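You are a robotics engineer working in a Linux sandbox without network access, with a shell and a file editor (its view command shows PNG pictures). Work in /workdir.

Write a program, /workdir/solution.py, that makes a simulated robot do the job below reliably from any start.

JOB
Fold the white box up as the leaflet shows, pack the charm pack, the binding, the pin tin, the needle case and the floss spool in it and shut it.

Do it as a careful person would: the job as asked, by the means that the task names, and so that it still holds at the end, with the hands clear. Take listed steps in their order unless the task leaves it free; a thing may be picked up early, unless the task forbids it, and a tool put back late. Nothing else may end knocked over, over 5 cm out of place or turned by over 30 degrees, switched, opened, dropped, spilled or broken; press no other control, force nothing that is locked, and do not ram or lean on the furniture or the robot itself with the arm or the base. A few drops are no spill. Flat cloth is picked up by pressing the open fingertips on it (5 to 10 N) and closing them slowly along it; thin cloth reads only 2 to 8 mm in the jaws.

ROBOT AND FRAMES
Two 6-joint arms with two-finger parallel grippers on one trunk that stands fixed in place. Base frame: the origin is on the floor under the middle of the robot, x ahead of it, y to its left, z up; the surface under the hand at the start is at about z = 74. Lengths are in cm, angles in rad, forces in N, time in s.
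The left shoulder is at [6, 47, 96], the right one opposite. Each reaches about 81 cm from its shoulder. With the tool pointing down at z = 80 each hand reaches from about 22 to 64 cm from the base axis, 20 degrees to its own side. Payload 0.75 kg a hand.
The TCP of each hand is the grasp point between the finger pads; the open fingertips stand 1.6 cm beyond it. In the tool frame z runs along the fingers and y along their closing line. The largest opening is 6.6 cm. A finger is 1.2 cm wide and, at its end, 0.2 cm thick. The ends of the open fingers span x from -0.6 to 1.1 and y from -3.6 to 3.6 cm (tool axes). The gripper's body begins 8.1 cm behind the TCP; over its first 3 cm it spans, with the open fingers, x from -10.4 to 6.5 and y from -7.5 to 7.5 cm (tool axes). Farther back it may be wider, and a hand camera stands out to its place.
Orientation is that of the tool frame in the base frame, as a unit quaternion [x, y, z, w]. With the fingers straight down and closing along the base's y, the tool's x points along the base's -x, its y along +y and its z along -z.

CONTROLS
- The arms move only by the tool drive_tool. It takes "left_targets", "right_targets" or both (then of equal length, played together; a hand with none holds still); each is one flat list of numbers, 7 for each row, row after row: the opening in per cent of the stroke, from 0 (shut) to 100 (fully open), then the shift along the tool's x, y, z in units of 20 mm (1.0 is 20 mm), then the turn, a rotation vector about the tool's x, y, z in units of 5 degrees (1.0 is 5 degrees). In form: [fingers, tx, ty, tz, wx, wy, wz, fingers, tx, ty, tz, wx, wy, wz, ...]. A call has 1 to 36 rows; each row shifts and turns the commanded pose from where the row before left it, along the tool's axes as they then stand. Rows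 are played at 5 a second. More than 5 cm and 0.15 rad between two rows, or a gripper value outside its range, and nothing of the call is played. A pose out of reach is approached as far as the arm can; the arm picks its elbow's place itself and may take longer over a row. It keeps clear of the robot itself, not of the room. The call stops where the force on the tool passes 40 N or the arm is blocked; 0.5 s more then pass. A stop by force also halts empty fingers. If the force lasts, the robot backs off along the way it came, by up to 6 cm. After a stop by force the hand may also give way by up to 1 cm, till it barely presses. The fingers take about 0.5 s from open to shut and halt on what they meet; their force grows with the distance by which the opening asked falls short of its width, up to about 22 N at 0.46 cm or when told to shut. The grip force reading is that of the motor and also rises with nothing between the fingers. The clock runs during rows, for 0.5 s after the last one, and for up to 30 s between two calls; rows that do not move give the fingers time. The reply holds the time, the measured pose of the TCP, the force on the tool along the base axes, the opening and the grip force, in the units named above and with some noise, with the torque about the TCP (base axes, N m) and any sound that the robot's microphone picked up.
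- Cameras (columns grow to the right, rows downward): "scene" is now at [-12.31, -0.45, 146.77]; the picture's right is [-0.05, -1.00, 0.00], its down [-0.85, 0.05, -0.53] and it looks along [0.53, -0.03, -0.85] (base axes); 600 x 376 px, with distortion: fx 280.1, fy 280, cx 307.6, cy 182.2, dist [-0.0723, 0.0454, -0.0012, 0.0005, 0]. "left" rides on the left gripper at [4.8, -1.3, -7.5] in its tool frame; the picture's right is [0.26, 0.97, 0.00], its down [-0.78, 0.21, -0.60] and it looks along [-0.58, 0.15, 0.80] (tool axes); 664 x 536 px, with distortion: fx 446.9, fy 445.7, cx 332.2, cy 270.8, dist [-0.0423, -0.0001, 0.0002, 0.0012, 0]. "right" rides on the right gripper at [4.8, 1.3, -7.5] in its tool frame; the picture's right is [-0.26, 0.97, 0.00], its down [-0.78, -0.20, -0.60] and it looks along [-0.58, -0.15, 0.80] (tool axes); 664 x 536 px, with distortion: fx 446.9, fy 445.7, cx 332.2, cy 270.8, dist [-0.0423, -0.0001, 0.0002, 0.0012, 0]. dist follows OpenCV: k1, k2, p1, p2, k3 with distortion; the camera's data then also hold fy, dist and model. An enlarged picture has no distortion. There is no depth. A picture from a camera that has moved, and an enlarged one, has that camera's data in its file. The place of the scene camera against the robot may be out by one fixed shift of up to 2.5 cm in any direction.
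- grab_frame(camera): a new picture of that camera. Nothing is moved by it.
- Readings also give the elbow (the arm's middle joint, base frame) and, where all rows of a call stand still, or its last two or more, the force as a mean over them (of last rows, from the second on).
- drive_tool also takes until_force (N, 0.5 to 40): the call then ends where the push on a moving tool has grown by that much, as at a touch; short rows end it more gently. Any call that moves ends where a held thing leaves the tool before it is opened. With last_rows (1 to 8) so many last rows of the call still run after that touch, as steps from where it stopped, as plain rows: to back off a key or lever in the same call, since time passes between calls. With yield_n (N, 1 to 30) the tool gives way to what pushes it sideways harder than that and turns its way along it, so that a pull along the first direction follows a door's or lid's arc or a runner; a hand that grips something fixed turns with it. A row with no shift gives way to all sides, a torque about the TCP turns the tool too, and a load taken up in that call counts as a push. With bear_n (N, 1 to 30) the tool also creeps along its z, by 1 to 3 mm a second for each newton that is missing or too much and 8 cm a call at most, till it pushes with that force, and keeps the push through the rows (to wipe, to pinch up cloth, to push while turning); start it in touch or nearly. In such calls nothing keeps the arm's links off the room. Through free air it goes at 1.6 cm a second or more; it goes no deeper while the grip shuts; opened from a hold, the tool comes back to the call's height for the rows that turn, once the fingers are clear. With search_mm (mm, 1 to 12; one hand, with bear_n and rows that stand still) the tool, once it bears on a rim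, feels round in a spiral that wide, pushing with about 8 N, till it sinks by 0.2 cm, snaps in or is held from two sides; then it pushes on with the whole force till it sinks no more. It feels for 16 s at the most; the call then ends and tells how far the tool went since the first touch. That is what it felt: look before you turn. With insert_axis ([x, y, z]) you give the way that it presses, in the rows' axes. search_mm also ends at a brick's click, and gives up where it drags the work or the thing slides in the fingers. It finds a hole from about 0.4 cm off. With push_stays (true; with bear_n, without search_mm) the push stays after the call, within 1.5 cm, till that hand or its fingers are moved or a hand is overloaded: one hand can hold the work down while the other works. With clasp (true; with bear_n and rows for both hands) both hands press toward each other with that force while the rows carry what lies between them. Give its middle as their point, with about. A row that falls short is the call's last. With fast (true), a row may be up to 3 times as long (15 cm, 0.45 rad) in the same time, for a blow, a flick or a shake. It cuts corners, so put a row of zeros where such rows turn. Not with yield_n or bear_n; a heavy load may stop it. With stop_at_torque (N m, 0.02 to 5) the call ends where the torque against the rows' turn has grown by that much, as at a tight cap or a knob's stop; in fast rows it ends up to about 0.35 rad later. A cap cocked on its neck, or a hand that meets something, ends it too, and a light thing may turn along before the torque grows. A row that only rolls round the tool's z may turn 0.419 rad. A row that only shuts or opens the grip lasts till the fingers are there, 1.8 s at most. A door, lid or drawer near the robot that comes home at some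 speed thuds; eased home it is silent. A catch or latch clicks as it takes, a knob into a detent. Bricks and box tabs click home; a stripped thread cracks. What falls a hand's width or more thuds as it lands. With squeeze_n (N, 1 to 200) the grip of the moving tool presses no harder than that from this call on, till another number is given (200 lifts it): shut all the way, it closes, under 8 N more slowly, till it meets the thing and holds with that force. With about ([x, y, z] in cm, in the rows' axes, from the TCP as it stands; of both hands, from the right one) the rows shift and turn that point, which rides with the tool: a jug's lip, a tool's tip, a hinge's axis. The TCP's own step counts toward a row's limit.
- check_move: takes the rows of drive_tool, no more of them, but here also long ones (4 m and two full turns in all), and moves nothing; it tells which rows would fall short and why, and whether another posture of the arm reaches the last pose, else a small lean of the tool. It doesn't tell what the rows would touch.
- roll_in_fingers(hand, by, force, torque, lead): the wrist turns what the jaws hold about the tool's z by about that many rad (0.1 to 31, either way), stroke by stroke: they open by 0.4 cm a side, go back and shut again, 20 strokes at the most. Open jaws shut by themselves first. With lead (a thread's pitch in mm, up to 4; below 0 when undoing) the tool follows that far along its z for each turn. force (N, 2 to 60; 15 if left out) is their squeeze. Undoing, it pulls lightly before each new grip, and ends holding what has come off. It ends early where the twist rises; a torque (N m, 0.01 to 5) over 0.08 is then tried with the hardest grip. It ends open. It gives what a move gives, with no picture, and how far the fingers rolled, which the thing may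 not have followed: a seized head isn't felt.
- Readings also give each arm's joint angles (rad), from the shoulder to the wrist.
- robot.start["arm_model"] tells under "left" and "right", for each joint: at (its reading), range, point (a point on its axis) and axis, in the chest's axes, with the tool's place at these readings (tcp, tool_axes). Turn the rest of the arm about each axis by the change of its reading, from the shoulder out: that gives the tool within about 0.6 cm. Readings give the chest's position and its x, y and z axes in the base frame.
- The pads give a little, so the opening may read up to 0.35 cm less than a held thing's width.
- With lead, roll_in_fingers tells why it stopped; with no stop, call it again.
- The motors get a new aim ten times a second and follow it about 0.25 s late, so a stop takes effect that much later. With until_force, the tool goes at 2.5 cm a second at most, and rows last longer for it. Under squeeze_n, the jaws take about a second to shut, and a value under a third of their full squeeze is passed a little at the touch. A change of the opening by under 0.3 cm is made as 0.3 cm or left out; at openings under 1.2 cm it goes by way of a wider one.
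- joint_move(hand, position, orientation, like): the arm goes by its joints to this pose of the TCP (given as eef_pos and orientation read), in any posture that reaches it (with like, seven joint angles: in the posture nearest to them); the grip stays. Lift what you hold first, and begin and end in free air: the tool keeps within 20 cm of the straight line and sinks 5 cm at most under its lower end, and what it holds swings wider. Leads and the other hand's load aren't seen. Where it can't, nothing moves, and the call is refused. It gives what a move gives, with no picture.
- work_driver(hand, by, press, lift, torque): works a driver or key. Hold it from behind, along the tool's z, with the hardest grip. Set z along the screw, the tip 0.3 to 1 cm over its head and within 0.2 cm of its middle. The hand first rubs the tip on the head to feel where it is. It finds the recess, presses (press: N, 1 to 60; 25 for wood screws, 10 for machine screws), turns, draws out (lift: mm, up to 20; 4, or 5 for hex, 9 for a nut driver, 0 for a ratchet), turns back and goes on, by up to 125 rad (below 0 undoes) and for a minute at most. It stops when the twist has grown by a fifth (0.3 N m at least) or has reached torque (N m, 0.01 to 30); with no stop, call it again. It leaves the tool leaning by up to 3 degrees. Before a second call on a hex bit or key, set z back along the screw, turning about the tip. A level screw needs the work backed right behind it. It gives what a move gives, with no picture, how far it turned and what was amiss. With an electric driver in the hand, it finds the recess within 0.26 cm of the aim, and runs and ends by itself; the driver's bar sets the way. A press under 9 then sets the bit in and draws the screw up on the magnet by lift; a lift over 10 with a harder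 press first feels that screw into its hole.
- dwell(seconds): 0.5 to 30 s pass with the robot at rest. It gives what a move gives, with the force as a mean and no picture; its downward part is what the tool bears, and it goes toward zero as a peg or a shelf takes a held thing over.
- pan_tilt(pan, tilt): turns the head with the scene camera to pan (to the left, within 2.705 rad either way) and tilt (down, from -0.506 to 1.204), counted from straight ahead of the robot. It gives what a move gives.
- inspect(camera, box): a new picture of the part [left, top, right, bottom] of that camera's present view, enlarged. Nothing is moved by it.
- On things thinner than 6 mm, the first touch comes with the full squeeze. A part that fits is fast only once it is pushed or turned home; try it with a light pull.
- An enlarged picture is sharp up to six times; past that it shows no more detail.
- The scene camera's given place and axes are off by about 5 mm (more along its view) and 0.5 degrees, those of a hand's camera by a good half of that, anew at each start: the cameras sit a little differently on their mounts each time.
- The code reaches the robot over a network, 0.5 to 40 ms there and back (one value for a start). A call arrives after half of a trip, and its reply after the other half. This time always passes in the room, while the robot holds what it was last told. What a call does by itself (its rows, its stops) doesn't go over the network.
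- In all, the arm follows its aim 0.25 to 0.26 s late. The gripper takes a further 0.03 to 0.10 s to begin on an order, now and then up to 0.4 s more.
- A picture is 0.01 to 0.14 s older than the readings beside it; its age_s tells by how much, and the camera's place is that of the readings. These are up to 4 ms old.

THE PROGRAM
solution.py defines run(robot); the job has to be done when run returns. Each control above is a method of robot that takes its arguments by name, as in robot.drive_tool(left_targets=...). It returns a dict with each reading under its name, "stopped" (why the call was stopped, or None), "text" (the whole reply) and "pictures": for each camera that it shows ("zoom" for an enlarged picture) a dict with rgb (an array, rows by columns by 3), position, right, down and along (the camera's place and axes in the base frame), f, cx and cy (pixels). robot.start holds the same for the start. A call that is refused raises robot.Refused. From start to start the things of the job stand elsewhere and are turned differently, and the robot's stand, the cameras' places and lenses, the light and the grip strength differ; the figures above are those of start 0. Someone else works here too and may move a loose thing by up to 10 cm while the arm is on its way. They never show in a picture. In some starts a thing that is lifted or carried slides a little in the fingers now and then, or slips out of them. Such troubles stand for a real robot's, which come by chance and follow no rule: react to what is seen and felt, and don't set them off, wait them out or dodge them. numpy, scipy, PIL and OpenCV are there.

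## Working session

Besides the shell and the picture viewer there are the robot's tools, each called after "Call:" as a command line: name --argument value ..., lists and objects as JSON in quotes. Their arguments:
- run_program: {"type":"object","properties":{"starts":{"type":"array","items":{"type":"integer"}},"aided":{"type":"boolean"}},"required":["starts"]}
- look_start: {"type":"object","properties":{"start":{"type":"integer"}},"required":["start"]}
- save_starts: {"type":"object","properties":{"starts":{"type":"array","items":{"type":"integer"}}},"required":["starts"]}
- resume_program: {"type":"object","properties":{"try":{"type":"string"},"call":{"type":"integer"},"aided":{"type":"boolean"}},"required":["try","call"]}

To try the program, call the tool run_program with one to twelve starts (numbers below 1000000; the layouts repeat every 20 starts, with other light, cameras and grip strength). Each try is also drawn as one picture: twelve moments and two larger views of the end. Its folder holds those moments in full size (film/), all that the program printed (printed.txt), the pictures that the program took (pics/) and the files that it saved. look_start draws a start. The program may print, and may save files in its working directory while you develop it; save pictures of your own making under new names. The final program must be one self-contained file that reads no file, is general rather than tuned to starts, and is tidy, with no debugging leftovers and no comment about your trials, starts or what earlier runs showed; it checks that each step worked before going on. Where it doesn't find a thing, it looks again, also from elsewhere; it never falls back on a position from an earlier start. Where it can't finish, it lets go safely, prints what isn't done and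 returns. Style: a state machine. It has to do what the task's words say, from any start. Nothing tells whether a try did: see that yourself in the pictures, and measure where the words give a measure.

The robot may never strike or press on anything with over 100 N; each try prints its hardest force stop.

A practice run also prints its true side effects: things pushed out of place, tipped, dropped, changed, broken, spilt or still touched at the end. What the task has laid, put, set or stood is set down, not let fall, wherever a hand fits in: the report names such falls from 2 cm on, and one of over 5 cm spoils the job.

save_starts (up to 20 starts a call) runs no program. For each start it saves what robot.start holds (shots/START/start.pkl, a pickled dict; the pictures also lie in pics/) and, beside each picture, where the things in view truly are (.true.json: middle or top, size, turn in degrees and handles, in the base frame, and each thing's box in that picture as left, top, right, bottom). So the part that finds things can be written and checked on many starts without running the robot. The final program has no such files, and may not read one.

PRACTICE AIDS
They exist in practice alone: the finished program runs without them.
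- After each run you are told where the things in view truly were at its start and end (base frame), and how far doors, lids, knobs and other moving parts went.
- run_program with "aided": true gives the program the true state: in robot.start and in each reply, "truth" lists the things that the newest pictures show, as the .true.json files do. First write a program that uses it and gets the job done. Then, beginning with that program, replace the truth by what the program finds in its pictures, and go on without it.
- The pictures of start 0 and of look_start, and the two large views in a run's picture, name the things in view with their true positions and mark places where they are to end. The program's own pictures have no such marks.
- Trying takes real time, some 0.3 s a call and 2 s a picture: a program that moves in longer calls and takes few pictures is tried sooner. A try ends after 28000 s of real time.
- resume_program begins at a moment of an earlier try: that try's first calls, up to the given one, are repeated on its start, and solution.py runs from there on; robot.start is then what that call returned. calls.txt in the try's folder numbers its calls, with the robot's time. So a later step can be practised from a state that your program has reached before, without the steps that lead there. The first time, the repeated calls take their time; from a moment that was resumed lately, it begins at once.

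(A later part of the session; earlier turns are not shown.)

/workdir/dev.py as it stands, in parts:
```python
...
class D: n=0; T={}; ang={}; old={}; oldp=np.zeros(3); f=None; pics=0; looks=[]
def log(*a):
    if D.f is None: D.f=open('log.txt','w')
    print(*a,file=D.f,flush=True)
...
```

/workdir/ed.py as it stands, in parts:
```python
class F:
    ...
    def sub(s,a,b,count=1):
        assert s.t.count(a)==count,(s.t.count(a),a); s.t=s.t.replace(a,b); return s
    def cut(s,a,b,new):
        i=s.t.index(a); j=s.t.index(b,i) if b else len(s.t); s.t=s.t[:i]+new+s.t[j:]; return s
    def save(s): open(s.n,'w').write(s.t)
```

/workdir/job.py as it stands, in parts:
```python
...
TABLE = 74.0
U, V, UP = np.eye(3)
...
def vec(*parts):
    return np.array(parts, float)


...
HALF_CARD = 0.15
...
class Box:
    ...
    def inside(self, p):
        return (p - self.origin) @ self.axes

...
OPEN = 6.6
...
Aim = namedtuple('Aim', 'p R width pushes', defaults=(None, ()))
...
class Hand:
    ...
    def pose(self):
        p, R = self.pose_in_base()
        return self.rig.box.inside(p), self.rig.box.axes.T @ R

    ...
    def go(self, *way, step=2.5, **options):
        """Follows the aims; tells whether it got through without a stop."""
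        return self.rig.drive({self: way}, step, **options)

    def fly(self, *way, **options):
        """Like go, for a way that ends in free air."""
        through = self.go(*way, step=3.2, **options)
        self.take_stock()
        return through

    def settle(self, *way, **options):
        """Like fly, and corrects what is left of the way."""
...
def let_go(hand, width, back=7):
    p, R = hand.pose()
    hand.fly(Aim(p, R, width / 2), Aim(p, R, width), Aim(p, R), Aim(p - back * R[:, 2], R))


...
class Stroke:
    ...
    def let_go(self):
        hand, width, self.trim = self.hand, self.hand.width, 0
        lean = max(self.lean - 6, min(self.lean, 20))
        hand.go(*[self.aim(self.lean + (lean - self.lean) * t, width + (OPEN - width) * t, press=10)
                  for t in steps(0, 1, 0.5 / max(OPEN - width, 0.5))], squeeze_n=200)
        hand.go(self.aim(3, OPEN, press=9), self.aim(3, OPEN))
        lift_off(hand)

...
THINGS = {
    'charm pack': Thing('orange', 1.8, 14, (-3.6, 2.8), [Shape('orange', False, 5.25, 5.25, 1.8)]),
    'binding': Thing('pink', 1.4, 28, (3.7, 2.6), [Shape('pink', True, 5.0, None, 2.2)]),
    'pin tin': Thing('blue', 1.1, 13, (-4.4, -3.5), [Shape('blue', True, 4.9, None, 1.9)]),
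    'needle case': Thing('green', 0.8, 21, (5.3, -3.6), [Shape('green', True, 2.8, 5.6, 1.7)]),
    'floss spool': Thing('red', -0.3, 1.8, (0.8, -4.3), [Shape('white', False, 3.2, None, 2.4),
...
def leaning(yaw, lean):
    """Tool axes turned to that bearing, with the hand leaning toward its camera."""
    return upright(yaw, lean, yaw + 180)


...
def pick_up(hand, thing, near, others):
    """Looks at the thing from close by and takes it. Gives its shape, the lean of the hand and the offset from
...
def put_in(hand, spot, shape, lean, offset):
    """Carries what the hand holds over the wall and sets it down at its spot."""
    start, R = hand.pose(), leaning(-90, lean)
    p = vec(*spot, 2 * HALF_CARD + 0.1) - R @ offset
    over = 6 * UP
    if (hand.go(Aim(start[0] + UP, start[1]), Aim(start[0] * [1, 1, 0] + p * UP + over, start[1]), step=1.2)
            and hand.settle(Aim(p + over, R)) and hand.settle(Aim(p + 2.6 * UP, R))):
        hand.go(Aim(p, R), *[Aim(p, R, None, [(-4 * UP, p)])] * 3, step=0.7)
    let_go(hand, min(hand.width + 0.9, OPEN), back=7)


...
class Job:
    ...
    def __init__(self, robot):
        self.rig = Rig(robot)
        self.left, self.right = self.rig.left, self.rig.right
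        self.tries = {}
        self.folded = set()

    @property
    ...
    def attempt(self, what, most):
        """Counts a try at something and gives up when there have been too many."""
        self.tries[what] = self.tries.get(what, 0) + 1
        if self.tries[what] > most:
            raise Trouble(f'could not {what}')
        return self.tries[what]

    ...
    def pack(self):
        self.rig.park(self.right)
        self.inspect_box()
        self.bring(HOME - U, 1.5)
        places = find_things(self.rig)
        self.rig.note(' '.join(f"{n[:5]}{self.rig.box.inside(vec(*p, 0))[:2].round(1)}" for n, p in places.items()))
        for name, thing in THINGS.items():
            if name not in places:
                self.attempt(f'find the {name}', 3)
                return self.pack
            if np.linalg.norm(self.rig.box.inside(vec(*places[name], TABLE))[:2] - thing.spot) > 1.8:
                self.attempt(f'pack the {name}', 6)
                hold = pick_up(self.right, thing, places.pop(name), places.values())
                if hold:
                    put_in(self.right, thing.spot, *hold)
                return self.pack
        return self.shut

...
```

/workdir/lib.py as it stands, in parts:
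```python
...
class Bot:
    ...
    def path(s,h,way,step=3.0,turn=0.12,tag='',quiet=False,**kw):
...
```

Call:
run_program --starts '[403,405,407,410,411,413]' --aided true

```text
start 403: the program ran to its end; ended at 1130 s after 564 calls; force stops 0; side effects: none; picture: runs/102_start403/film.png
truly, at the start (base frame, cm): white box middle [41.9, 22.9, 74.1], turned 24.0 degrees; charm pack middle [52.8, -8.3, 75.7], turned -83.0 degrees; white box inside top [41.8, 23.0, 74.3], turned 24.0 degrees; binding middle [48.2, -16.0, 75.9], turned -87.0 degrees; pin tin middle [42.8, -8.3, 75.7], turned -87.0 degrees; needle case middle [33.9, -10.2, 75.6], turned -93.0 degrees; floss spool middle [38.7, -17.0, 76.0], turned -87.0 degrees; kit box parts board middle [44.0, -12.2, 74.4], turned -87.0 degrees; white box left front ear middle [36.2, 7.1, 74.1], turned to -0.0 degrees (shut 90.0, open 0.0); white box left side middle [31.3, 18.3, 74.1], turned to 0.0 degrees (shut 90.0, open 0.0); white box inner wall middle [48.9, 6.8, 74.1], turned to 0.0 degrees (shut 90.0, open 0.0); white box wall top middle [47.8, 9.3, 74.1], turned to -0.0 degrees (shut 90.0, open 0.0); white box left back ear middle [26.5, 29.3, 74.1], turned to 0.0 degrees (shut 90.0, open 0.0); white box front wall middle [46.7, 11.8, 74.1], turned to -0.0 degrees (shut 90.0, open 0.0); doll quilt middle [64.1, -33.2, 75.9], its own corners [[61.7, -37.5, 74.1], [55.2, -32.1, 74.1], [77.2, -33.3, 74.1], [72.4, -44.7, 74.1]], 26% lying open; white box back wall middle [37.1, 34.0, 74.1], turned to -0.0 degrees (shut 90.0, open 0.0)
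truly, at the end (base frame, cm): white box middle [32.5, 11.8, 74.1], turned -8.0 degrees; charm pack middle [29.4, 15.1, 75.2], turned -98.0 degrees; white box inside top [32.6, 12.0, 74.3], turned -8.0 degrees; pin tin middle [27.5, 8.5, 75.2], turned -90.0 degrees; needle case middle [36.8, 7.2, 75.1], turned -98.0 degrees; floss spool middle [32.5, 7.1, 75.5], turned -87.0 degrees; white box back wall middle [33.9, 21.5, 76.6], turned to 88.4 degrees (shut 90.0, open 0.0); white box left back ear middle [27.4, 22.0, 76.6], turned to 89.5 degrees (shut 90.0, open 0.0); white box lid middle [32.6, 12.4, 78.6], turned to 93.6 degrees (shut 90.0, open 0.0); kit box parts board middle [44.0, -12.2, 74.4], turned -87.0 degrees; white box right lid wing middle [41.3, 11.0, 76.7], turned to 87.9 degrees (shut 90.0, open 0.0); white box left lid wing middle [23.9, 13.4, 76.7], turned to 88.1 degrees (shut 90.0, open 0.0); white box right side middle [41.6, 10.6, 76.6], turned to 90.0 degrees (shut 90.0, open 0.0); white box left side middle [23.5, 13.1, 76.6], turned to 89.5 degrees (shut 90.0, open 0.0); white box wall top middle [31.3, 2.6, 79.0], turned to 82.6 degrees (shut 90.0, open 0.0); white box front wall middle [31.2, 2.2, 76.6], turned to 89.4 degrees (shut 90.0, open 0.0)
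truly, parts that move: white box left front ear turns from 90 (shut) to 0 (open) degrees: -0 at the start, -67.6 to 148.2 on the way, 89.6 at the end; white box left side turns from 90 (shut) to 0 (open) degrees: 0 at the start, 0 to 157.3 on the way, 89.5 at the end; white box inner wall turns from 90 (shut) to 0 (open) degrees: 0 at the start, -0.7 to 109.3 on the way, 96.5 at the end; white box wall top turns from 90 (shut) to 0 (open) degrees: -0 at the start, -0.1 to 97.7 on the way, 82.6 at the end; white box left back ear turns from 90 (shut) to 0 (open) degrees: 0 at the start, -67.6 to 143.5 on the way, 89.5 at the end; white box front wall turns from 90 (shut) to 0 (open) degrees: -0 at the start, -0.8 to 90.7 on the way, 89.4 at the end; white box back wall turns from 90 (shut) to 0 (open) degrees: -0 at the start, -2 to 90.2 on the way, 88.4 at the end; white box lid turns from 90 (shut) to 0 (open) degrees: 0 at the start, -1 to 93.6 on the way, 93.6 at the end
None 564 [32.5 11.8 -7.9] LF=90 Ls=90 Iw=96 Wt=83 LB=90 Fw=89 Bw=88 Lid=94 RB=90 LW=88 Rs=90 RW=88 RF=90 Tk=86

start 405: the program ran to its end; ended at 1156 s after 584 calls; force stops 1, the hardest at 40 N; side effects: none; picture: runs/102_start405/film.png
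truly, at the start (base frame, cm): white box middle [41.9, 21.8, 74.1], turned 20.0 degrees; charm pack middle [52.1, -7.3, 75.7], turned -86.0 degrees; white box inside top [41.8, 21.9, 74.3], turned 20.0 degrees; binding middle [47.1, -14.8, 75.9], turned -90.0 degrees; pin tin middle [42.1, -6.8, 75.7], turned -90.0 degrees; needle case middle [33.1, -8.3, 75.6], turned -96.0 degrees; floss spool middle [37.6, -15.3, 76.0], turned -90.0 degrees; white box left side middle [31.0, 17.9, 74.1], turned to 0.0 degrees (shut 90.0, open 0.0); white box left front ear middle [35.1, 6.4, 74.1], turned to -0.0 degrees (shut 90.0, open 0.0); white box left back ear middle [26.9, 29.2, 74.1], turned to 0.0 degrees (shut 90.0, open 0.0); white box front wall middle [45.9, 10.4, 74.1], turned to -0.0 degrees (shut 90.0, open 0.0); white box wall top middle [46.8, 7.8, 74.1], turned to -0.0 degrees (shut 90.0, open 0.0); white box back wall middle [37.8, 33.1, 74.1], turned to -0.0 degrees (shut 90.0, open 0.0); white box inner wall middle [47.7, 5.3, 74.1], turned to 0.0 degrees (shut 90.0, open 0.0); kit box parts board middle [43.1, -10.8, 74.4], turned -90.0 degrees; white box right side middle [52.8, 25.7, 74.1], turned to 0.0 degrees (shut 90.0, open 0.0)
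truly, at the end (base frame, cm): white box middle [33.5, 11.1, 74.1], turned -5.0 degrees; charm pack middle [30.2, 14.1, 75.2], turned -96.0 degrees; white box inside top [33.5, 11.3, 74.3], turned -5.0 degrees; pin tin middle [28.9, 7.9, 75.2], turned -91.0 degrees; needle case middle [38.2, 6.9, 75.1], turned -95.0 degrees; floss spool middle [33.8, 6.6, 75.5], turned -90.0 degrees; white box back wall middle [34.3, 20.8, 76.6], turned to 87.5 degrees (shut 90.0, open 0.0); white box lid middle [33.5, 11.8, 78.6], turned to 94.5 degrees (shut 90.0, open 0.0); kit box parts board middle [43.1, -10.8, 74.4], turned -90.0 degrees; white box right lid wing middle [42.3, 10.8, 76.7], turned to 87.8 degrees (shut 90.0, open 0.0); white box right side middle [42.6, 10.4, 76.6], turned to 89.6 degrees (shut 90.0, open 0.0); white box left lid wing middle [24.8, 12.2, 76.7], turned to 89.2 degrees (shut 90.0, open 0.0); white box left side middle [24.3, 11.8, 76.6], turned to 89.7 degrees (shut 90.0, open 0.0); white box wall top middle [32.7, 1.8, 79.0], turned to 81.6 degrees (shut 90.0, open 0.0); white box front wall middle [32.7, 1.4, 76.6], turned to 89.5 degrees (shut 90.0, open 0.0); white box inner wall middle [32.8, 2.1, 76.7], turned to 97.5 degrees (shut 90.0, open 0.0)
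truly, parts that move: white box left side turns from 90 (shut) to 0 (open) degrees: 0 at the start, 0 to 157.1 on the way, 89.7 at the end; white box left front ear turns from 90 (shut) to 0 (open) degrees: -0 at the start, -66.7 to 147.4 on the way, 89.6 at the end; white box left back ear turns from 90 (shut) to 0 (open) degrees: 0 at the start, -66.7 to 143.4 on the way, 89.4 at the end; white box front wall turns from 90 (shut) to 0 (open) degrees: -0 at the start, -6.4 to 90.6 on the way, 89.5 at the end; white box wall top turns from 90 (shut) to 0 (open) degrees: -0 at the start, -0 to 98.2 on the way, 81.6 at the end; white box back wall turns from 90 (shut) to 0 (open) degrees: -0 at the start, -1.9 to 88.9 on the way, 87.5 at the end; white box inner wall turns from 90 (shut) to 0 (open) degrees: 0 at the start, 0 to 108.5 on the way, 97.5 at the end; white box right side turns from 90 (shut) to 0 (open) degrees: 0 at the start, 0 to 156.4 on the way, 89.6 at the end
None 584 [33.5 11.1 -4.4] Ls=90 LF=90 LB=89 Fw=90 Wt=82 Bw=88 Iw=98 Rs=90 Lid=94 RB=90 LW=89 RW=88 RF=90 Tk=85

start 407: the program ran to its end; ended at 1114 s after 551 calls; force stops 1, the hardest at 40 N; side effects: none; picture: runs/102_start407/film.png
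truly, at the start (base frame, cm): white box middle [43.0, 21.7, 74.1], turned 7.0 degrees; charm pack middle [52.0, -8.3, 75.7], turned -85.0 degrees; white box inside top [43.0, 21.9, 74.3], turned 7.0 degrees; binding middle [47.2, -15.9, 75.9], turned -89.0 degrees; pin tin middle [42.0, -8.0, 75.7], turned -89.0 degrees; needle case middle [33.1, -9.7, 75.6], turned -95.0 degrees; floss spool middle [37.7, -16.6, 76.0], turned -89.0 degrees; kit box parts board middle [43.1, -12.0, 74.4], turned -89.0 degrees; white box left side middle [31.5, 20.3, 74.1], turned to 0.0 degrees (shut 90.0, open 0.0); white box left front ear middle [33.1, 8.1, 74.1], turned to -0.0 degrees (shut 90.0, open 0.0); white box inner wall middle [45.2, 4.3, 74.1], turned to 0.0 degrees (shut 90.0, open 0.0); white box wall top middle [44.8, 7.0, 74.1], turned to -0.0 degrees (shut 90.0, open 0.0); white box front wall middle [44.5, 9.7, 74.1], turned to -0.0 degrees (shut 90.0, open 0.0); white box left back ear middle [30.0, 32.2, 74.1], turned to 0.0 degrees (shut 90.0, open 0.0); white box back wall middle [41.5, 33.7, 74.1], turned to -0.0 degrees (shut 90.0, open 0.0); white box right side middle [54.5, 23.2, 74.1], turned to 0.0 degrees (shut 90.0, open 0.0)
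truly, at the end (base frame, cm): white box middle [34.2, 11.8, 74.1], turned -3.0 degrees; charm pack middle [30.9, 15.2, 75.2], turned -94.0 degrees; white box inside top [34.2, 12.0, 74.3], turned -3.0 degrees; pin tin middle [29.5, 8.4, 75.2], turned -89.0 degrees; needle case middle [39.0, 7.6, 75.1], turned -95.0 degrees; floss spool middle [34.8, 7.5, 75.5], turned -89.0 degrees; white box back wall middle [34.7, 21.6, 76.6], turned to 87.7 degrees (shut 90.0, open 0.0); white box lid middle [34.2, 12.5, 78.6], turned to 94.3 degrees (shut 90.0, open 0.0); kit box parts board middle [43.1, -12.0, 74.4], turned -89.0 degrees; white box right lid wing middle [42.9, 11.8, 76.7], turned to 87.8 degrees (shut 90.0, open 0.0); white box left lid wing middle [25.4, 12.8, 76.7], turned to 87.8 degrees (shut 90.0, open 0.0); white box right side middle [43.3, 11.3, 76.6], turned to 89.6 degrees (shut 90.0, open 0.0); white box left side middle [25.0, 12.4, 76.6], turned to 89.6 degrees (shut 90.0, open 0.0); white box wall top middle [33.6, 2.5, 79.0], turned to 82.4 degrees (shut 90.0, open 0.0); white box front wall middle [33.6, 2.2, 76.6], turned to 89.5 degrees (shut 90.0, open 0.0); white box inner wall middle [33.6, 2.9, 76.7], turned to 96.7 degrees (shut 90.0, open 0.0)
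truly, parts that move: white box left side turns from 90 (shut) to 0 (open) degrees: 0 at the start, 0 to 157.5 on the way, 89.6 at the end; white box left front ear turns from 90 (shut) to 0 (open) degrees: -0 at the start, -68 to 145.9 on the way, 89.6 at the end; white box inner wall turns from 90 (shut) to 0 (open) degrees: 0 at the start, 0 to 107.5 on the way, 96.7 at the end; white box wall top turns from 90 (shut) to 0 (open) degrees: -0 at the start, -0.1 to 98.3 on the way, 82.4 at the end; white box front wall turns from 90 (shut) to 0 (open) degrees: -0 at the start, -3.3 to 90.6 on the way, 89.5 at the end; white box left back ear turns from 90 (shut) to 0 (open) degrees: 0 at the start, -68 to 147.1 on the way, 89.4 at the end; white box back wall turns from 90 (shut) to 0 (open) degrees: -0 at the start, -1.4 to 88.4 on the way, 87.7 at the end; white box right side turns from 90 (shut) to 0 (open) degrees: 0 at the start, 0 to 153.4 on the way, 89.6 at the end
None 551 [34.2 11.8 -3.4] Ls=90 LF=90 Iw=97 Wt=82 Fw=90 LB=89 Bw=88 Rs=90 Lid=94 LW=88 RB=90 RW=88 RF=90 Tk=85

start 410: the program ran to its end; ended at 1071 s after 521 calls; force stops 0; side effects: none; picture: runs/102_start410/film.png
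truly, at the start (base frame, cm): white box middle [46.5, 22.2, 74.1], turned -7.0 degrees; charm pack middle [51.5, -9.4, 75.7], turned -91.0 degrees; white box inside top [46.6, 22.4, 74.3], turned -7.0 degrees; binding middle [45.8, -16.4, 75.9], turned -95.0 degrees; pin tin middle [41.6, -8.0, 75.7], turned -95.0 degrees; needle case middle [32.5, -8.7, 75.6], turned -101.0 degrees; floss spool middle [36.3, -16.1, 76.0], turned -95.0 degrees; white box left side middle [35.1, 23.7, 74.1], turned to 0.0 degrees (shut 90.0, open 0.0); white box back wall middle [48.0, 34.2, 74.1], turned to -0.0 degrees (shut 90.0, open 0.0); white box left back ear middle [36.6, 35.6, 74.1], turned to 0.0 degrees (shut 90.0, open 0.0); white box front wall middle [45.0, 10.3, 74.1], turned to -0.0 degrees (shut 90.0, open 0.0); white box left front ear middle [33.5, 11.5, 74.1], turned to -0.0 degrees (shut 90.0, open 0.0); white box wall top middle [44.7, 7.5, 74.1], turned to -0.0 degrees (shut 90.0, open 0.0); white box right side middle [58.0, 20.8, 74.1], turned to 0.0 degrees (shut 90.0, open 0.0); kit box parts board middle [42.2, -12.1, 74.4], turned -95.0 degrees; white box inner wall middle [44.3, 4.9, 74.1], turned to 0.0 degrees (shut 90.0, open 0.0)
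truly, at the end (base frame, cm): white box middle [33.5, 11.4, 74.1], turned -5.0 degrees; charm pack middle [30.2, 14.8, 75.2], turned -96.0 degrees; white box inside top [33.6, 11.6, 74.3], turned -5.0 degrees; binding middle [37.3, 13.6, 75.4], turned -96.0 degrees; pin tin middle [28.7, 8.3, 75.2], turned -96.0 degrees; needle case middle [38.4, 7.1, 75.1], turned -95.0 degrees; floss spool middle [33.9, 7.1, 75.5], turned -96.0 degrees; white box back wall middle [34.5, 21.1, 76.6], turned to 87.8 degrees (shut 90.0, open 0.0); white box left back ear middle [28.0, 21.3, 76.6], turned to 89.4 degrees (shut 90.0, open 0.0); white box lid middle [33.6, 12.1, 78.7], turned to 93.8 degrees (shut 90.0, open 0.0); kit box parts board middle [42.2, -12.1, 74.4], turned -95.0 degrees; white box right lid wing middle [42.3, 11.0, 76.8], turned to 87.8 degrees (shut 90.0, open 0.0); white box left lid wing middle [24.9, 12.7, 76.8], turned to 88.5 degrees (shut 90.0, open 0.0); white box right side middle [42.7, 10.5, 76.6], turned to 89.5 degrees (shut 90.0, open 0.0); white box left side middle [24.4, 12.3, 76.6], turned to 89.4 degrees (shut 90.0, open 0.0); white box wall top middle [32.7, 2.1, 79.0], turned to 81.3 degrees (shut 90.0, open 0.0)
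truly, parts that move: white box left side turns from 90 (shut) to 0 (open) degrees: 0 at the start, 0 to 156 on the way, 89.4 at the end; white box back wall turns from 90 (shut) to 0 (open) degrees: -0 at the start, -1.3 to 89.5 on the way, 87.8 at the end; white box left back ear turns from 90 (shut) to 0 (open) degrees: 0 at the start, -63.3 to 146.5 on the way, 89.4 at the end; white box front wall turns from 90 (shut) to 0 (open) degrees: -0 at the start, -6 to 90.6 on the way, 89.5 at the end; white box left front ear turns from 90 (shut) to 0 (open) degrees: -0 at the start, -63.3 to 148.3 on the way, 89.6 at the end; white box wall top turns from 90 (shut) to 0 (open) degrees: -0 at the start, -0 to 98.2 on the way, 81.3 at the end; white box right side turns from 90 (shut) to 0 (open) degrees: 0 at the start, 0 to 151.3 on the way, 89.5 at the end; white box inner wall turns from 90 (shut) to 0 (open) degrees: 0 at the start, 0 to 109.5 on the way, 97.8 at the end
None 521 [33.5 11.4 -5.3] Ls=89 Bw=88 LB=89 Fw=90 LF=90 Wt=81 Rs=90 Iw=98 RB=90 LW=88 Lid=94 RF=90 Tk=86 RW=88

start 411: the program ran to its end; ended at 1185 s after 589 calls; force stops 1, the hardest at 40 N; side effects: none; picture: runs/102_start411/film.png
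truly, at the start (base frame, cm): white box middle [44.2, 22.6, 74.1], turned 12.0 degrees; charm pack middle [53.2, -7.3, 75.7], turned -79.0 degrees; white box inside top [44.2, 22.8, 74.3], turned 12.0 degrees; binding middle [49.1, -15.3, 75.9], turned -83.0 degrees; pin tin middle [43.2, -8.0, 75.7], turned -83.0 degrees; needle case middle [34.4, -10.5, 75.6], turned -89.0 degrees; floss spool middle [39.7, -16.9, 76.0], turned -83.0 degrees; white box left side middle [32.9, 20.2, 74.1], turned to 0.0 degrees (shut 90.0, open 0.0); white box left front ear middle [35.4, 8.3, 74.1], turned to -0.0 degrees (shut 90.0, open 0.0); white box front wall middle [46.7, 10.8, 74.1], turned to -0.0 degrees (shut 90.0, open 0.0); white box wall top middle [47.2, 8.1, 74.1], turned to -0.0 degrees (shut 90.0, open 0.0); white box inner wall middle [47.8, 5.5, 74.1], turned to 0.0 degrees (shut 90.0, open 0.0); white box left back ear middle [30.4, 32.0, 74.1], turned to 0.0 degrees (shut 90.0, open 0.0); white box back wall middle [41.7, 34.4, 74.1], turned to -0.0 degrees (shut 90.0, open 0.0); white box right side middle [55.5, 25.0, 74.1], turned to 0.0 degrees (shut 90.0, open 0.0); white box right front ear middle [58.0, 13.0, 74.1], turned to -0.0 degrees (shut 90.0, open 0.0)
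truly, at the end (base frame, cm): white box middle [33.5, 11.7, 74.1], turned -5.0 degrees; charm pack middle [30.3, 14.7, 75.2], turned -96.0 degrees; white box inside top [33.5, 11.8, 74.3], turned -5.0 degrees; pin tin middle [28.6, 8.3, 75.2], turned -79.0 degrees; needle case middle [38.1, 7.2, 75.1], turned -96.0 degrees; floss spool middle [33.8, 6.9, 75.5], turned -85.0 degrees; white box back wall middle [34.4, 21.3, 76.6], turned to 89.6 degrees (shut 90.0, open 0.0); white box lid middle [33.6, 12.2, 78.6], turned to 92.5 degrees (shut 90.0, open 0.0); kit box parts board middle [44.6, -11.8, 74.4], turned -83.0 degrees; white box right lid wing middle [42.3, 11.1, 76.7], turned to 87.8 degrees (shut 90.0, open 0.0); white box right side middle [42.6, 10.8, 76.6], turned to 89.5 degrees (shut 90.0, open 0.0); white box left lid wing middle [24.8, 12.8, 76.7], turned to 87.8 degrees (shut 90.0, open 0.0); white box left side middle [24.4, 12.5, 76.6], turned to 89.5 degrees (shut 90.0, open 0.0); white box wall top middle [32.6, 2.3, 79.0], turned to 80.8 degrees (shut 90.0, open 0.0); white box front wall middle [32.6, 2.0, 76.6], turned to 89.5 degrees (shut 90.0, open 0.0); white box right front ear middle [38.8, 1.8, 76.6], turned to 89.6 degrees (shut 90.0, open 0.0)
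truly, parts that move: white box left side turns from 90 (shut) to 0 (open) degrees: 0 at the start, 0 to 157.8 on the way, 89.5 at the end; white box left front ear turns from 90 (shut) to 0 (open) degrees: -0 at the start, -69.1 to 148 on the way, 89.6 at the end; white box front wall turns from 90 (shut) to 0 (open) degrees: -0 at the start, -2.7 to 90.7 on the way, 89.5 at the end; white box wall top turns from 90 (shut) to 0 (open) degrees: -0 at the start, -0 to 97.7 on the way, 80.8 at the end; white box inner wall turns from 90 (shut) to 0 (open) degrees: 0 at the start, 0 to 109.6 on the way, 98.2 at the end; white box left back ear turns from 90 (shut) to 0 (open) degrees: 0 at the start, -69 to 144.4 on the way, 89.6 at the end; white box back wall turns from 90 (shut) to 0 (open) degrees: -0 at the start, -1.6 to 89.6 on the way, 89.6 at the end; white box right side turns from 90 (shut) to 0 (open) degrees: 0 at the start, 0 to 146.5 on the way, 89.5 at the end
None 589 [33.5 11.7 -5.3] Ls=90 LF=90 Fw=90 Wt=81 Iw=98 LB=90 Bw=90 Rs=90 RF=90 LW=88 Lid=92 RB=92 RW=88 Tk=88

start 413: the program ran to its end; ended at 1109 s after 545 calls; force stops 0; side effects: none; picture: runs/102_start413/film.png
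truly, at the start (base frame, cm): white box middle [41.8, 20.5, 74.1], turned -9.0 degrees; charm pack middle [50.6, -9.0, 75.7], turned -86.0 degrees; white box inside top [41.8, 20.7, 74.3], turned -9.0 degrees; binding middle [45.6, -16.5, 75.9], turned -90.0 degrees; pin tin middle [40.6, -8.5, 75.7], turned -90.0 degrees; needle case middle [31.6, -10.0, 75.6], turned -96.0 degrees; floss spool middle [36.1, -17.0, 76.0], turned -90.0 degrees; white box left front ear middle [28.4, 10.3, 74.1], turned to -0.0 degrees (shut 90.0, open 0.0); white box left side middle [30.4, 22.4, 74.1], turned to 0.0 degrees (shut 90.0, open 0.0); kit box parts board middle [41.6, -12.5, 74.4], turned -90.0 degrees; white box front wall middle [39.8, 8.6, 74.1], turned to -0.0 degrees (shut 90.0, open 0.0); white box wall top middle [39.4, 5.9, 74.1], turned to -0.0 degrees (shut 90.0, open 0.0); white box inner wall middle [39.0, 3.2, 74.1], turned to 0.0 degrees (shut 90.0, open 0.0); white box left back ear middle [32.3, 34.2, 74.1], turned to 0.0 degrees (shut 90.0, open 0.0); white box right front ear middle [51.2, 6.6, 74.1], turned to -0.0 degrees (shut 90.0, open 0.0); white box back wall middle [43.7, 32.4, 74.1], turned to -0.0 degrees (shut 90.0, open 0.0)
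truly, at the end (base frame, cm): white box middle [34.5, 12.3, 74.1], turned -7.0 degrees; charm pack middle [31.5, 15.7, 75.2], turned -98.0 degrees; white box inside top [34.5, 12.5, 74.3], turned -7.0 degrees; binding middle [38.5, 14.6, 75.4], turned -90.0 degrees; pin tin middle [29.6, 9.6, 75.2], turned -90.0 degrees; needle case middle [38.9, 8.0, 75.1], turned -99.0 degrees; floss spool middle [35.0, 8.3, 75.5], turned -97.0 degrees; white box back wall middle [35.7, 22.0, 76.6], turned to 87.8 degrees (shut 90.0, open 0.0); white box right back ear middle [42.1, 20.7, 76.6], turned to 90.1 degrees (shut 90.0, open 0.0); white box lid middle [34.6, 13.0, 78.6], turned to 94.2 degrees (shut 90.0, open 0.0); kit box parts board middle [41.6, -12.5, 74.4], turned -90.0 degrees; white box left lid wing middle [25.9, 13.8, 76.7], turned to 89.4 degrees (shut 90.0, open 0.0); white box left side middle [25.4, 13.5, 76.6], turned to 89.6 degrees (shut 90.0, open 0.0); white box right lid wing middle [43.2, 11.6, 76.7], turned to 87.8 degrees (shut 90.0, open 0.0); white box right side middle [43.6, 11.1, 76.6], turned to 89.6 degrees (shut 90.0, open 0.0); white box wall top middle [33.3, 3.0, 79.0], turned to 80.6 degrees (shut 90.0, open 0.0)
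truly, parts that move: white box left front ear turns from 90 (shut) to 0 (open) degrees: -0 at the start, -62.9 to 147.7 on the way, 89.6 at the end; white box left side turns from 90 (shut) to 0 (open) degrees: 0 at the start, 0 to 155.9 on the way, 89.6 at the end; white box front wall turns from 90 (shut) to 0 (open) degrees: -0 at the start, -2.2 to 90.9 on the way, 89.5 at the end; white box wall top turns from 90 (shut) to 0 (open) degrees: -0 at the start, -0 to 98.2 on the way, 80.6 at the end; white box inner wall turns from 90 (shut) to 0 (open) degrees: 0 at the start, 0 to 109.9 on the way, 98.4 at the end; white box left back ear turns from 90 (shut) to 0 (open) degrees: 0 at the start, -62.8 to 140.6 on the way, 89.4 at the end; white box right front ear turns from 90 (shut) to 0 (open) degrees: -0 at the start, -22.7 to 148.2 on the way, 89.6 at the end; white box back wall turns from 90 (shut) to 0 (open) degrees: -0 at the start, -1.6 to 89 on the way, 87.8 at the end
None 545 [34.5 12.3 -7.5] LF=90 Ls=90 Fw=90 Wt=81 Iw=98 LB=89 RF=90 Bw=88 LW=89 Lid=94 RB=90 Rs=90 RW=88 Tk=86
```

```bash
cd /workdir; python3 show.py 102 | grep -v "^pack\|^shut\|: @[0-9]*$" | sed 's/\[goal[^]]*\]\]//g' | grep "^####\|^fold_sides\|^raise_front\|^lock" | cut -c1-420; for d in runs/102_*; do grep "# charm" $d/log.txt | tail -1; done
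```

```text
##### 102_start403
fold_sides: @34 Ls20(-1)^50 E0.4,0.3,0.3 @45 Ls32(-1)^70 @56 Ls69(-1)^135 @70  LB-38(+0)^-6 LF-38(-1)^-6 Ls94(-1)^157 @86 mv Ls90(-1) Rs8(-1) @104 Rs26(-3)^55 @115 Rs38(-7)^81 @126 mv !142H Rs69(+3)^125 @147  RB-25(+0)^-9 RF-25(+0)^-9 Rs91(+1)^152 @163
raise_front: @207 Iw-1(+8)^15 Wt8(-8)^30 @218 mv Iw5(+10)^22 @240 mv Fw47(+1)^86 Iw7(+14)^18 Wt15(-15)^33 @263
lock_front: @263 mv !285H !286H click, click Fw90(+0) Iw99(+1)^109 LF90(+0) RF90(+0) Wt80(+0)^98
##### 102_start405
fold_sides: @34 @47 Ls21(-1)^51 @57 Ls34(-1)^74 @70 Ls69(-1)^135 @85  LB-37(+0)^-7 LF-37(-1)^-7 Ls94(-1)^157 @102 mv Ls89(-1) Rs4(+0) @121 Rs17(-1)^44 @136 mv Rs28(-2)^64 @158 Rs40(+0)^84 @169 Rs69(+2)^134 @183 !187F !193H  RB-35(-1)^-6 RF-36(+0)^-6 Rs93(+1)^156 @200
raise_front: @249 Iw5(+5)^23 Wt6(-6)^24 @261 Fw51(+1)^91 Iw7(+9)^18 Wt10(-10)^23 @279
lock_front: @279 mv !304H click, click Fw90(+0) Iw100(+0) LF90(+0) RF90(+0) Wt80(+0)^98
##### 102_start407
fold_sides: @34 Ls20(-1)^48 E0.3,0.1,0.6 @45 Ls33(-1)^72 @55 Ls69(-1)^134 @69 !78F  LB-37(+0)^-7 LF-37(-1)^-7 Ls94(-1)^158 @85 mv Ls90(-1) Rs6(-1) @103 Rs18(-2)^46 @114 Rs30(-3)^66 @129 mv Rs40(+1)^86 @147 Rs70(+2)^134 @160  RB-29(+0)^-5 RF-29(+0)^-5 Rs92(+1)^153 @177
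raise_front: @220 Iw8(+3)^30 Wt4(-4)^16 @232 mv Rs91(+1) Fw50(+1)^91 Iw11(+7)^24 Wt7(-7)^18 @256
lock_front: @256 mv click, click Fw90(+0) Iw99(+1)^108 LF90(+0) Ls90(+0) RF90(+0) Wt80(+0)^98
##### 102_start410
fold_sides: @34 Ls21(-1)^51 E0.0,-0.0,0.3 @44 Ls35(-1)^75 @54 Ls68(+0)^135 @67 !76H  LB-35(+0)^-6 LF-35(-1)^-6 Ls93(-1)^156 @83 mv Ls90(-1) Rs4(-1) @103 Rs17(-1) @116 Rs31(-3)^70 @127 Rs69(+2)^134 @141 !151H !152H  RB-24(+0)^-5 RF-24(+0)^-5 Rs90(+1)^151 @159
raise_front: @202 Iw2(+8)^18 Wt8(-8)^30 @213 Fw50(+2)^91 Wt12(-12)^26 @228
lock_front: @228 mv !250H click, click Fw90(+0) Iw99(+1)^110 LF90(+0) RF90(+0) Wt80(+0)^98
##### 102_start411
fold_sides: @34 Ls15(-1) E-0.5,0.2,0.6 @46 Ls31(-1)^67 @56 Ls69(-1)^135 @69  LB-39(+0)^-7 LF-38(-1)^-7 Ls94(-1)^158 @85 mv Ls89(-1) @103 Rs12(-1) @115 Rs23(-2)^57 @126 mv Rs36(-6)^78 @143 Rs69(+3)^135 @157 !161F  RB-10(+0) RF-10(+0) Rs88(+1)^146 @174
raise_front: @218 mv Iw11(+1)^34 @236 mv Fw51(+0)^90 Iw14(+4)^26 Wt4(-4)^13 @259
lock_front: @259 mv !281H !282H Fw89(-2) Iw108(+1) LF89(-2) Ls90(-4) RF90(-2) Wt70(+8)^98
lock_front: @299 click, click Iw100(+0)^110 Ls90(+0) Wt79(+1)
##### 102_start413
fold_sides: @34 Ls21(-1)^50 E0.2,-0.2,-0.1 @44 Ls36(-1)^76 @54 Ls71(+0)^135 @67 !76H  LB-35(+0)^-6 LF-34(-1)^-6 Ls93(-1)^155 @83 mv Ls89(-1) Rs6(-1) @104 Rs19(-1)^47 @115 Rs34(-3)^74 @125 Rs67(+3)^128 @141 mv  RB-10(+0) RF-9(-1) Rs87(+1)^146 @169
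raise_front: @212 Iw3(+7)^20 Wt7(-7)^27 @223 Fw50(+2)^90 Iw6(+10) Wt11(-11)^25 @239
lock_front: @239 mv click, click Fw90(+0) Iw100(+0)^110 LF90(+0) RF90(+0) Wt79(+1)^98
   # charm[-3.8  2.7] bindi[3.3 2.4] pin t[-4.9 -4. ] needl[ 4.9 -3.7] floss[ 0.5 -4.6]
   # charm[-3.7  2.5] bindi[3.7 2.8] pin t[-4.6 -3.5] needl[ 5.  -3.6] floss[ 0.5 -4.5]
   # charm[-3.6  2.7] bindi[3.5 2.1] pin t[-4.7 -3.9] needl[ 5.1 -4.1] floss[ 0.6 -4.5]
   # charm[-3.9  2.7] bindi[3.7 2.4] pin t[-4.9 -3.9] needl[ 5.2 -3.9] floss[ 0.5 -4.3]
   # charm[-3.6  2.4] bindi[3.4 2.2] pin t[-4.8 -4. ] needl[ 5.1 -3.9] floss[ 0.4 -4.7]
   # charm[-3.6  2.7] bindi[4.1 2.9] pin t[-4.8 -3.3] needl[ 5.1 -3.8] floss[ 0.7 -3.9]
```

View /workdir/runs/102_start403/film.png

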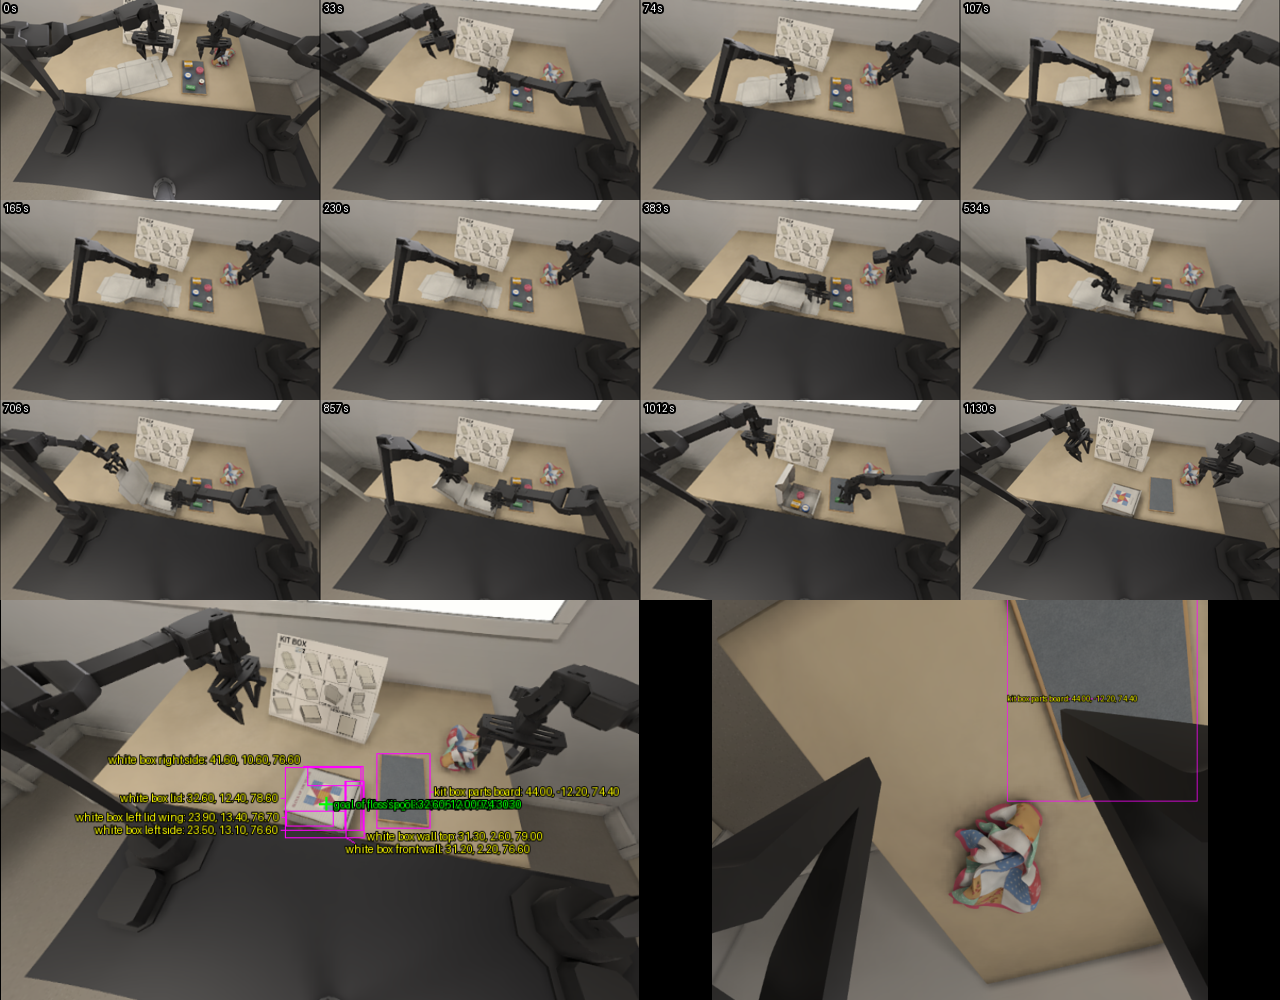

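```bash
cd /workdir; echo "put_in calls:"; grep -l put_in runs/*/log.txt | wc -l; grep -H "put_in\|pick_up" runs/*/log.txt | grep STOP | cut -c1-220 | tail; grep -H "heard" runs/*/log.txt | grep -v click | cut -c1-200 | tail -5; python3 show.py 102 | grep "^####\|^pack\|^shut" | sed 's/\[[^]]*\]\]*//g; s/  */ /g' | cut -c1-200 | head -6; grep "== pack\|== shut" runs/102_start403/log.txt | tr '\n' ' '; python3 show.py 102_start403 462 480 | cut -c1-130
```

```text
put_in calls:
36
##### 102_start403
pack: @441 bindi pin t needl floss bearing -82 lean 28] @461 bindi pin t needl floss bearing 0 lean 32] @479 bindi pin t needl floss bearing 0 lean 8] @496 bindi pin t needl floss bearing -3 lean 16] 
shut: @534 Bw88(+0) LB90(-4) Lid93(-3) Tk86(-15)^102
##### 102_start405
pack: @461 mv bindi pin t needl floss bearing -84 lean 24] @486 bindi pin t needl floss bearing 0 lean 32] @503 bindi pin t needl floss bearing 0 lean 8] @521 bindi pin t needl floss bearing -5 lean 1
shut: @556 Bw88(+2) LB89(-3) Lid95(+6) Tk85(-18)^101
== pack @441 == pack @461 == pack @479 == pack @496 == pack @513 == pack @530 == shut @534 ##### 102_start403
[462] pack r p=[3.4 -38.7 28.2] e=[0. -0.4 0.2] F=[-1 0 -5] w=6.28 g=0 | 
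 LOOK 0.9s place=[33.2 12.4 -6.8] err=[0.41 0.22 0.2] Bw=55(+4) Fw=90(+1) Iw=100(+3) LB=86(-1) LF=90(+0) Ls=90(+1) LW=86(-3) Lid=4
[465] views inspect | 
 # charm[-3.8 2.6] bindi[18.7 -25.9] pin t[12.6 -18.8] needl[4.2 -22.1] floss[9.4 -28.]
[466] pick_up r p=[18.6 -26.8 10.6] e=[-0.1 -0.1 -0.1] F=[-9 -5 0] w=6.59 g=0 | 
 # score 1.00 foot [49.18 -15.6 74.8] bearing 0 lean 32
[468] pick_up r p=[19.3 -25.5 4.8] e=[0.1 0.2 0.1] F=[2 2 3] w=6.59 g=0 | 
[469] pick_up r p=[19.3 -25.6 1.4] e=[0.1 0. -0.1] F=[0 1 3] w=6.59 g=0 | 
[470] pick_up r p=[19.2 -25.7 1.3] e=[0.1 0. -0.1] F=[-2 -2 4] w=4.76 g=31 | 
[471] put_in r p=[19.2 -25.7 6.5] e=[-0. -0. -0.4] F=[-1 0 -6] w=4.76 g=31 | 
[472] put_in r p=[3.8 2.9 6.3] e=[0.1 -0. -0.6] F=[-10 -18 3] w=4.76 g=31 | 
[473] put_in r p=[3.6 2.9 6.2] e=[-0.1 0. -0.7] F=[7 17 -4] w=4.76 g=31 | 
[474] put_in r p=[3.8 2.7 6.8] e=[0.1 -0.2 -0.1] F=[8 21 -4] w=4.76 g=31 | 
[475] put_in r p=[4. 3. 4.2] e=[0.3 0.1 0.7] F=[-8 -18 2] w=4.76 g=30 | 
[476] put_in r p=[3.6 2.8 3.3] e=[-0.1 -0.1 -0.3] F=[-6 -13 2] w=4.76 g=31 | 
[477] put_in r p=[3.6 2.8 3.3] e=[-0.1 -0.1 -0.2] F=[-2 -4 1] w=4.76 g=31 | 
[478] put_in r p=[3.7 2.8 0.8] e=[0. -0. -0.1] F=[-9 -18 6] w=4.76 g=31 | 
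[479] let_go r p=[3.8 -0.9 6.9] e=[0.1 -0. 0.1] F=[7 16 -4] w=5.66 g=0 | 
== pack @479
[480] pack r p=[4.4 -38.2 28.2] e=[0. -0.1 0.2] F=[5 6 2] w=5.66 g=0 | 
```

```bash
cd /workdir; python3 - <<'E'
from ed import F
F('src/g_pack.py').cut('''    """Carries what the hand holds over the wall and sets it down at its spot."""''',None,
'''    """Carries what the hand holds over the wall and sets it down at its spot; tells whether it held it till then."""
    start, R = hand.pose(), leaning(-90, lean)
    p = vec(*spot, 2 * HALF_CARD + 0.1) - R @ offset
    over = 6 * UP
    if (hand.go(Aim(start[0] + UP, start[1]), Aim(start[0] * [1, 1, 0] + p * UP + over, start[1]), step=1.2)
            and hand.settle(Aim(p + over, R)) and hand.settle(Aim(p + 2.6 * UP, R))):
        hand.go(Aim(p, R), *[Aim(p, R, None, [(-4 * UP, p)])] * 3, step=0.7)
    set_down = hand.width > shape.width - 1 and hand.pose()[0][2] < p[2] + 1
    let_go(hand, min(hand.width + 0.9, OPEN), back=7)
    return set_down
''').save()
F('src/h_job.py').sub("        self.folded = set()\n","        self.folded, self.packed = set(), set()\n").sub(
'''            if np.linalg.norm(self.rig.box.inside(vec(*places[name], TABLE))[:2] - thing.spot) > 1.8:
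                self.attempt(f'pack the {name}', 6)
                hold = pick_up(self.right, thing, places.pop(name), places.values())
                if hold:
                    put_in(self.right, thing.spot, *hold)
''','''            astray = np.linalg.norm(self.rig.box.inside(vec(*places[name], TABLE))[:2] - thing.spot) > 1.8
            if astray or name not in self.packed:
                self.attempt(f'pack the {name}', 6)
                hold = pick_up(self.right, thing, places.pop(name), places.values())
                if hold and put_in(self.right, thing.spot, *hold):
                    self.packed.add(name)
''').save()
E
python3 build.py
cat > x_drop.py <<'E'
"""Dev test of the recovery: lets each thing fall once, at a given share of the way to its spot."""
import dev, job as J, numpy as np
from job import *
SHARES=[0,0.5,1,0.75,0.9]
def script(job):
    job.packed=set(); put0=J.put_in; done=set()
    def put(hand,spot,shape,lean,offset):
        k=[t.spot for t in THINGS.values()].index(spot)
        if k in done or SHARES[k] is None: return put0(hand,spot,shape,lean,offset)
        done.add(k); start,R=hand.pose(),leaning(-90,lean); p=vec(*spot,0.4)-R@offset+6*UP
        a=start[0]*[1,1,0]+p*UP; hand.go(Aim(a,start[1]),step=1.2); hand.fly(Aim(a+(p-a)*SHARES[k],R))
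        dev.log('   # DROP',k); let_go(hand,min(hand.width+0.9,OPEN),back=7); return False
    J.put_in=put
    s=job.pack
    try:
        while s:
            dev.log(f'== {s.__name__} @{dev.D.n}'); s=s()
            dev.log('   # TRUE',' '.join(f"{n[:5]}{job.rig.box.inside(np.array(dev.D.T[n]['centre'])).round(1)}t{dev.D.T[n].get('tilt',0)}" for n in THINGS))
            if s==job.shut: break
    finally: J.put_in=put0
E
cat > solution.py <<'E'
import sys; sys.path.insert(0,'/workdir'); import dev, x_drop
def run(robot): dev.run(robot,script=x_drop.script)
E
```

```text
(no output)
```

Call:
resume_program --try "runs/102_start403" --call 441 --aided true

```text
start 403: the program ran to its end; ended at 1200 s after 194 calls; force stops 0; side effects: kit pins was dropped, not set down; pin tin was let fall 6 cm into its place; floss spool was let fall 4 cm into its place; picture: runs/103_start403/film.png
truly, at the start (base frame, cm): white box middle [41.9, 22.9, 74.1], turned 24.0 degrees; charm pack middle [52.8, -8.3, 75.7], turned -83.0 degrees; white box inside top [41.8, 23.0, 74.3], turned 24.0 degrees; binding middle [48.2, -16.0, 75.9], turned -87.0 degrees; pin tin middle [42.8, -8.3, 75.7], turned -87.0 degrees; needle case middle [33.9, -10.2, 75.6], turned -93.0 degrees; floss spool middle [38.7, -17.0, 76.0], turned -87.0 degrees; kit box parts board middle [44.0, -12.2, 74.4], turned -87.0 degrees; white box left front ear middle [36.2, 7.1, 74.1], turned to -0.0 degrees (shut 90.0, open 0.0); white box left side middle [31.3, 18.3, 74.1], turned to 0.0 degrees (shut 90.0, open 0.0); white box inner wall middle [48.9, 6.8, 74.1], turned to 0.0 degrees (shut 90.0, open 0.0); white box wall top middle [47.8, 9.3, 74.1], turned to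 -0.0 degrees (shut 90.0, open 0.0); white box left back ear middle [26.5, 29.3, 74.1], turned to 0.0 degrees (shut 90.0, open 0.0); white box front wall middle [46.7, 11.8, 74.1], turned to -0.0 degrees (shut 90.0, open 0.0); doll quilt middle [64.1, -33.2, 75.9], its own corners [[61.7, -37.5, 74.1], [55.2, -32.1, 74.1], [77.2, -33.3, 74.1], [72.4, -44.7, 74.1]], 26% lying open; white box back wall middle [37.1, 34.0, 74.1], turned to -0.0 degrees (shut 90.0, open 0.0)
truly, at the end (base frame, cm): white box middle [33.3, 11.6, 74.1], turned -7.0 degrees; charm pack middle [29.9, 14.8, 75.2], turned -98.0 degrees; white box inside top [33.3, 11.8, 74.3], turned -7.0 degrees; binding middle [36.8, 13.6, 75.4], turned -90.0 degrees; pin tin middle [28.5, 8.5, 75.2], turned -90.0 degrees; needle case middle [36.6, 7.3, 75.1], turned 80.0 degrees; floss spool middle [31.9, 5.3, 75.8], turned -73.0 degrees; white box lid flap middle [34.5, 21.9, 96.7], turned to 67.4 degrees (shut 90.0, open 0.0); white box lid middle [34.7, 24.1, 86.9], turned to 43.4 degrees (shut 90.0, open 0.0); white box right lid wing middle [43.2, 21.2, 87.2], turned to 87.9 degrees (shut 90.0, open 0.0); white box left lid wing middle [25.8, 23.2, 87.2], turned to 88.1 degrees (shut 90.0, open 0.0); white box back wall middle [34.6, 22.8, 76.0], turned to 48.5 degrees (shut 90.0, open 0.0); white box right back ear middle [40.8, 20.2, 76.6], turned to 87.0 degrees (shut 90.0, open 0.0); white box left back ear middle [27.9, 21.8, 76.6], turned to 85.8 degrees (shut 90.0, open 0.0); kit box parts board middle [44.0, -12.2, 74.4], turned -87.0 degrees; white box right side middle [42.4, 10.5, 76.6], turned to 88.7 degrees (shut 90.0, open 0.0)
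truly, parts that move: white box left front ear turns from 90 (shut) to 0 (open) degrees: -0 at the start, -67.6 to 148.2 on the way, 89.6 at the end; white box left side turns from 90 (shut) to 0 (open) degrees: 0 at the start, 0 to 157.3 on the way, 88.8 at the end; white box inner wall turns from 90 (shut) to 0 (open) degrees: 0 at the start, -0.7 to 109.3 on the way, 96.6 at the end; white box wall top turns from 90 (shut) to 0 (open) degrees: -0 at the start, -0.1 to 97.7 on the way, 82.5 at the end; white box left back ear turns from 90 (shut) to 0 (open) degrees: 0 at the start, -67.6 to 143.5 on the way, 85.8 at the end; white box front wall turns from 90 (shut) to 0 (open) degrees: -0 at the start, -0.8 to 90.7 on the way, 89.4 at the end; white box back wall turns from 90 (shut) to 0 (open) degrees: -0 at the start, -2 to 85.1 on the way, 48.5 at the end; white box lid turns from 90 (shut) to 0 (open) degrees: 0 at the start, -1 to 76.8 on the way, 43.4 at the end
resumed (np.float64(0.0), -102, '102_start403', 441)
FAILED Trouble('could not pack the floss spool')
pack 635 [33.3 11.6 -7. ] LF=90 Ls=89 Iw=97 Wt=82 LB=86 Fw=89 Bw=48 Lid=43 RB=87 LW=88 Rs=89 RW=88 RF=90 Tk=67
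```

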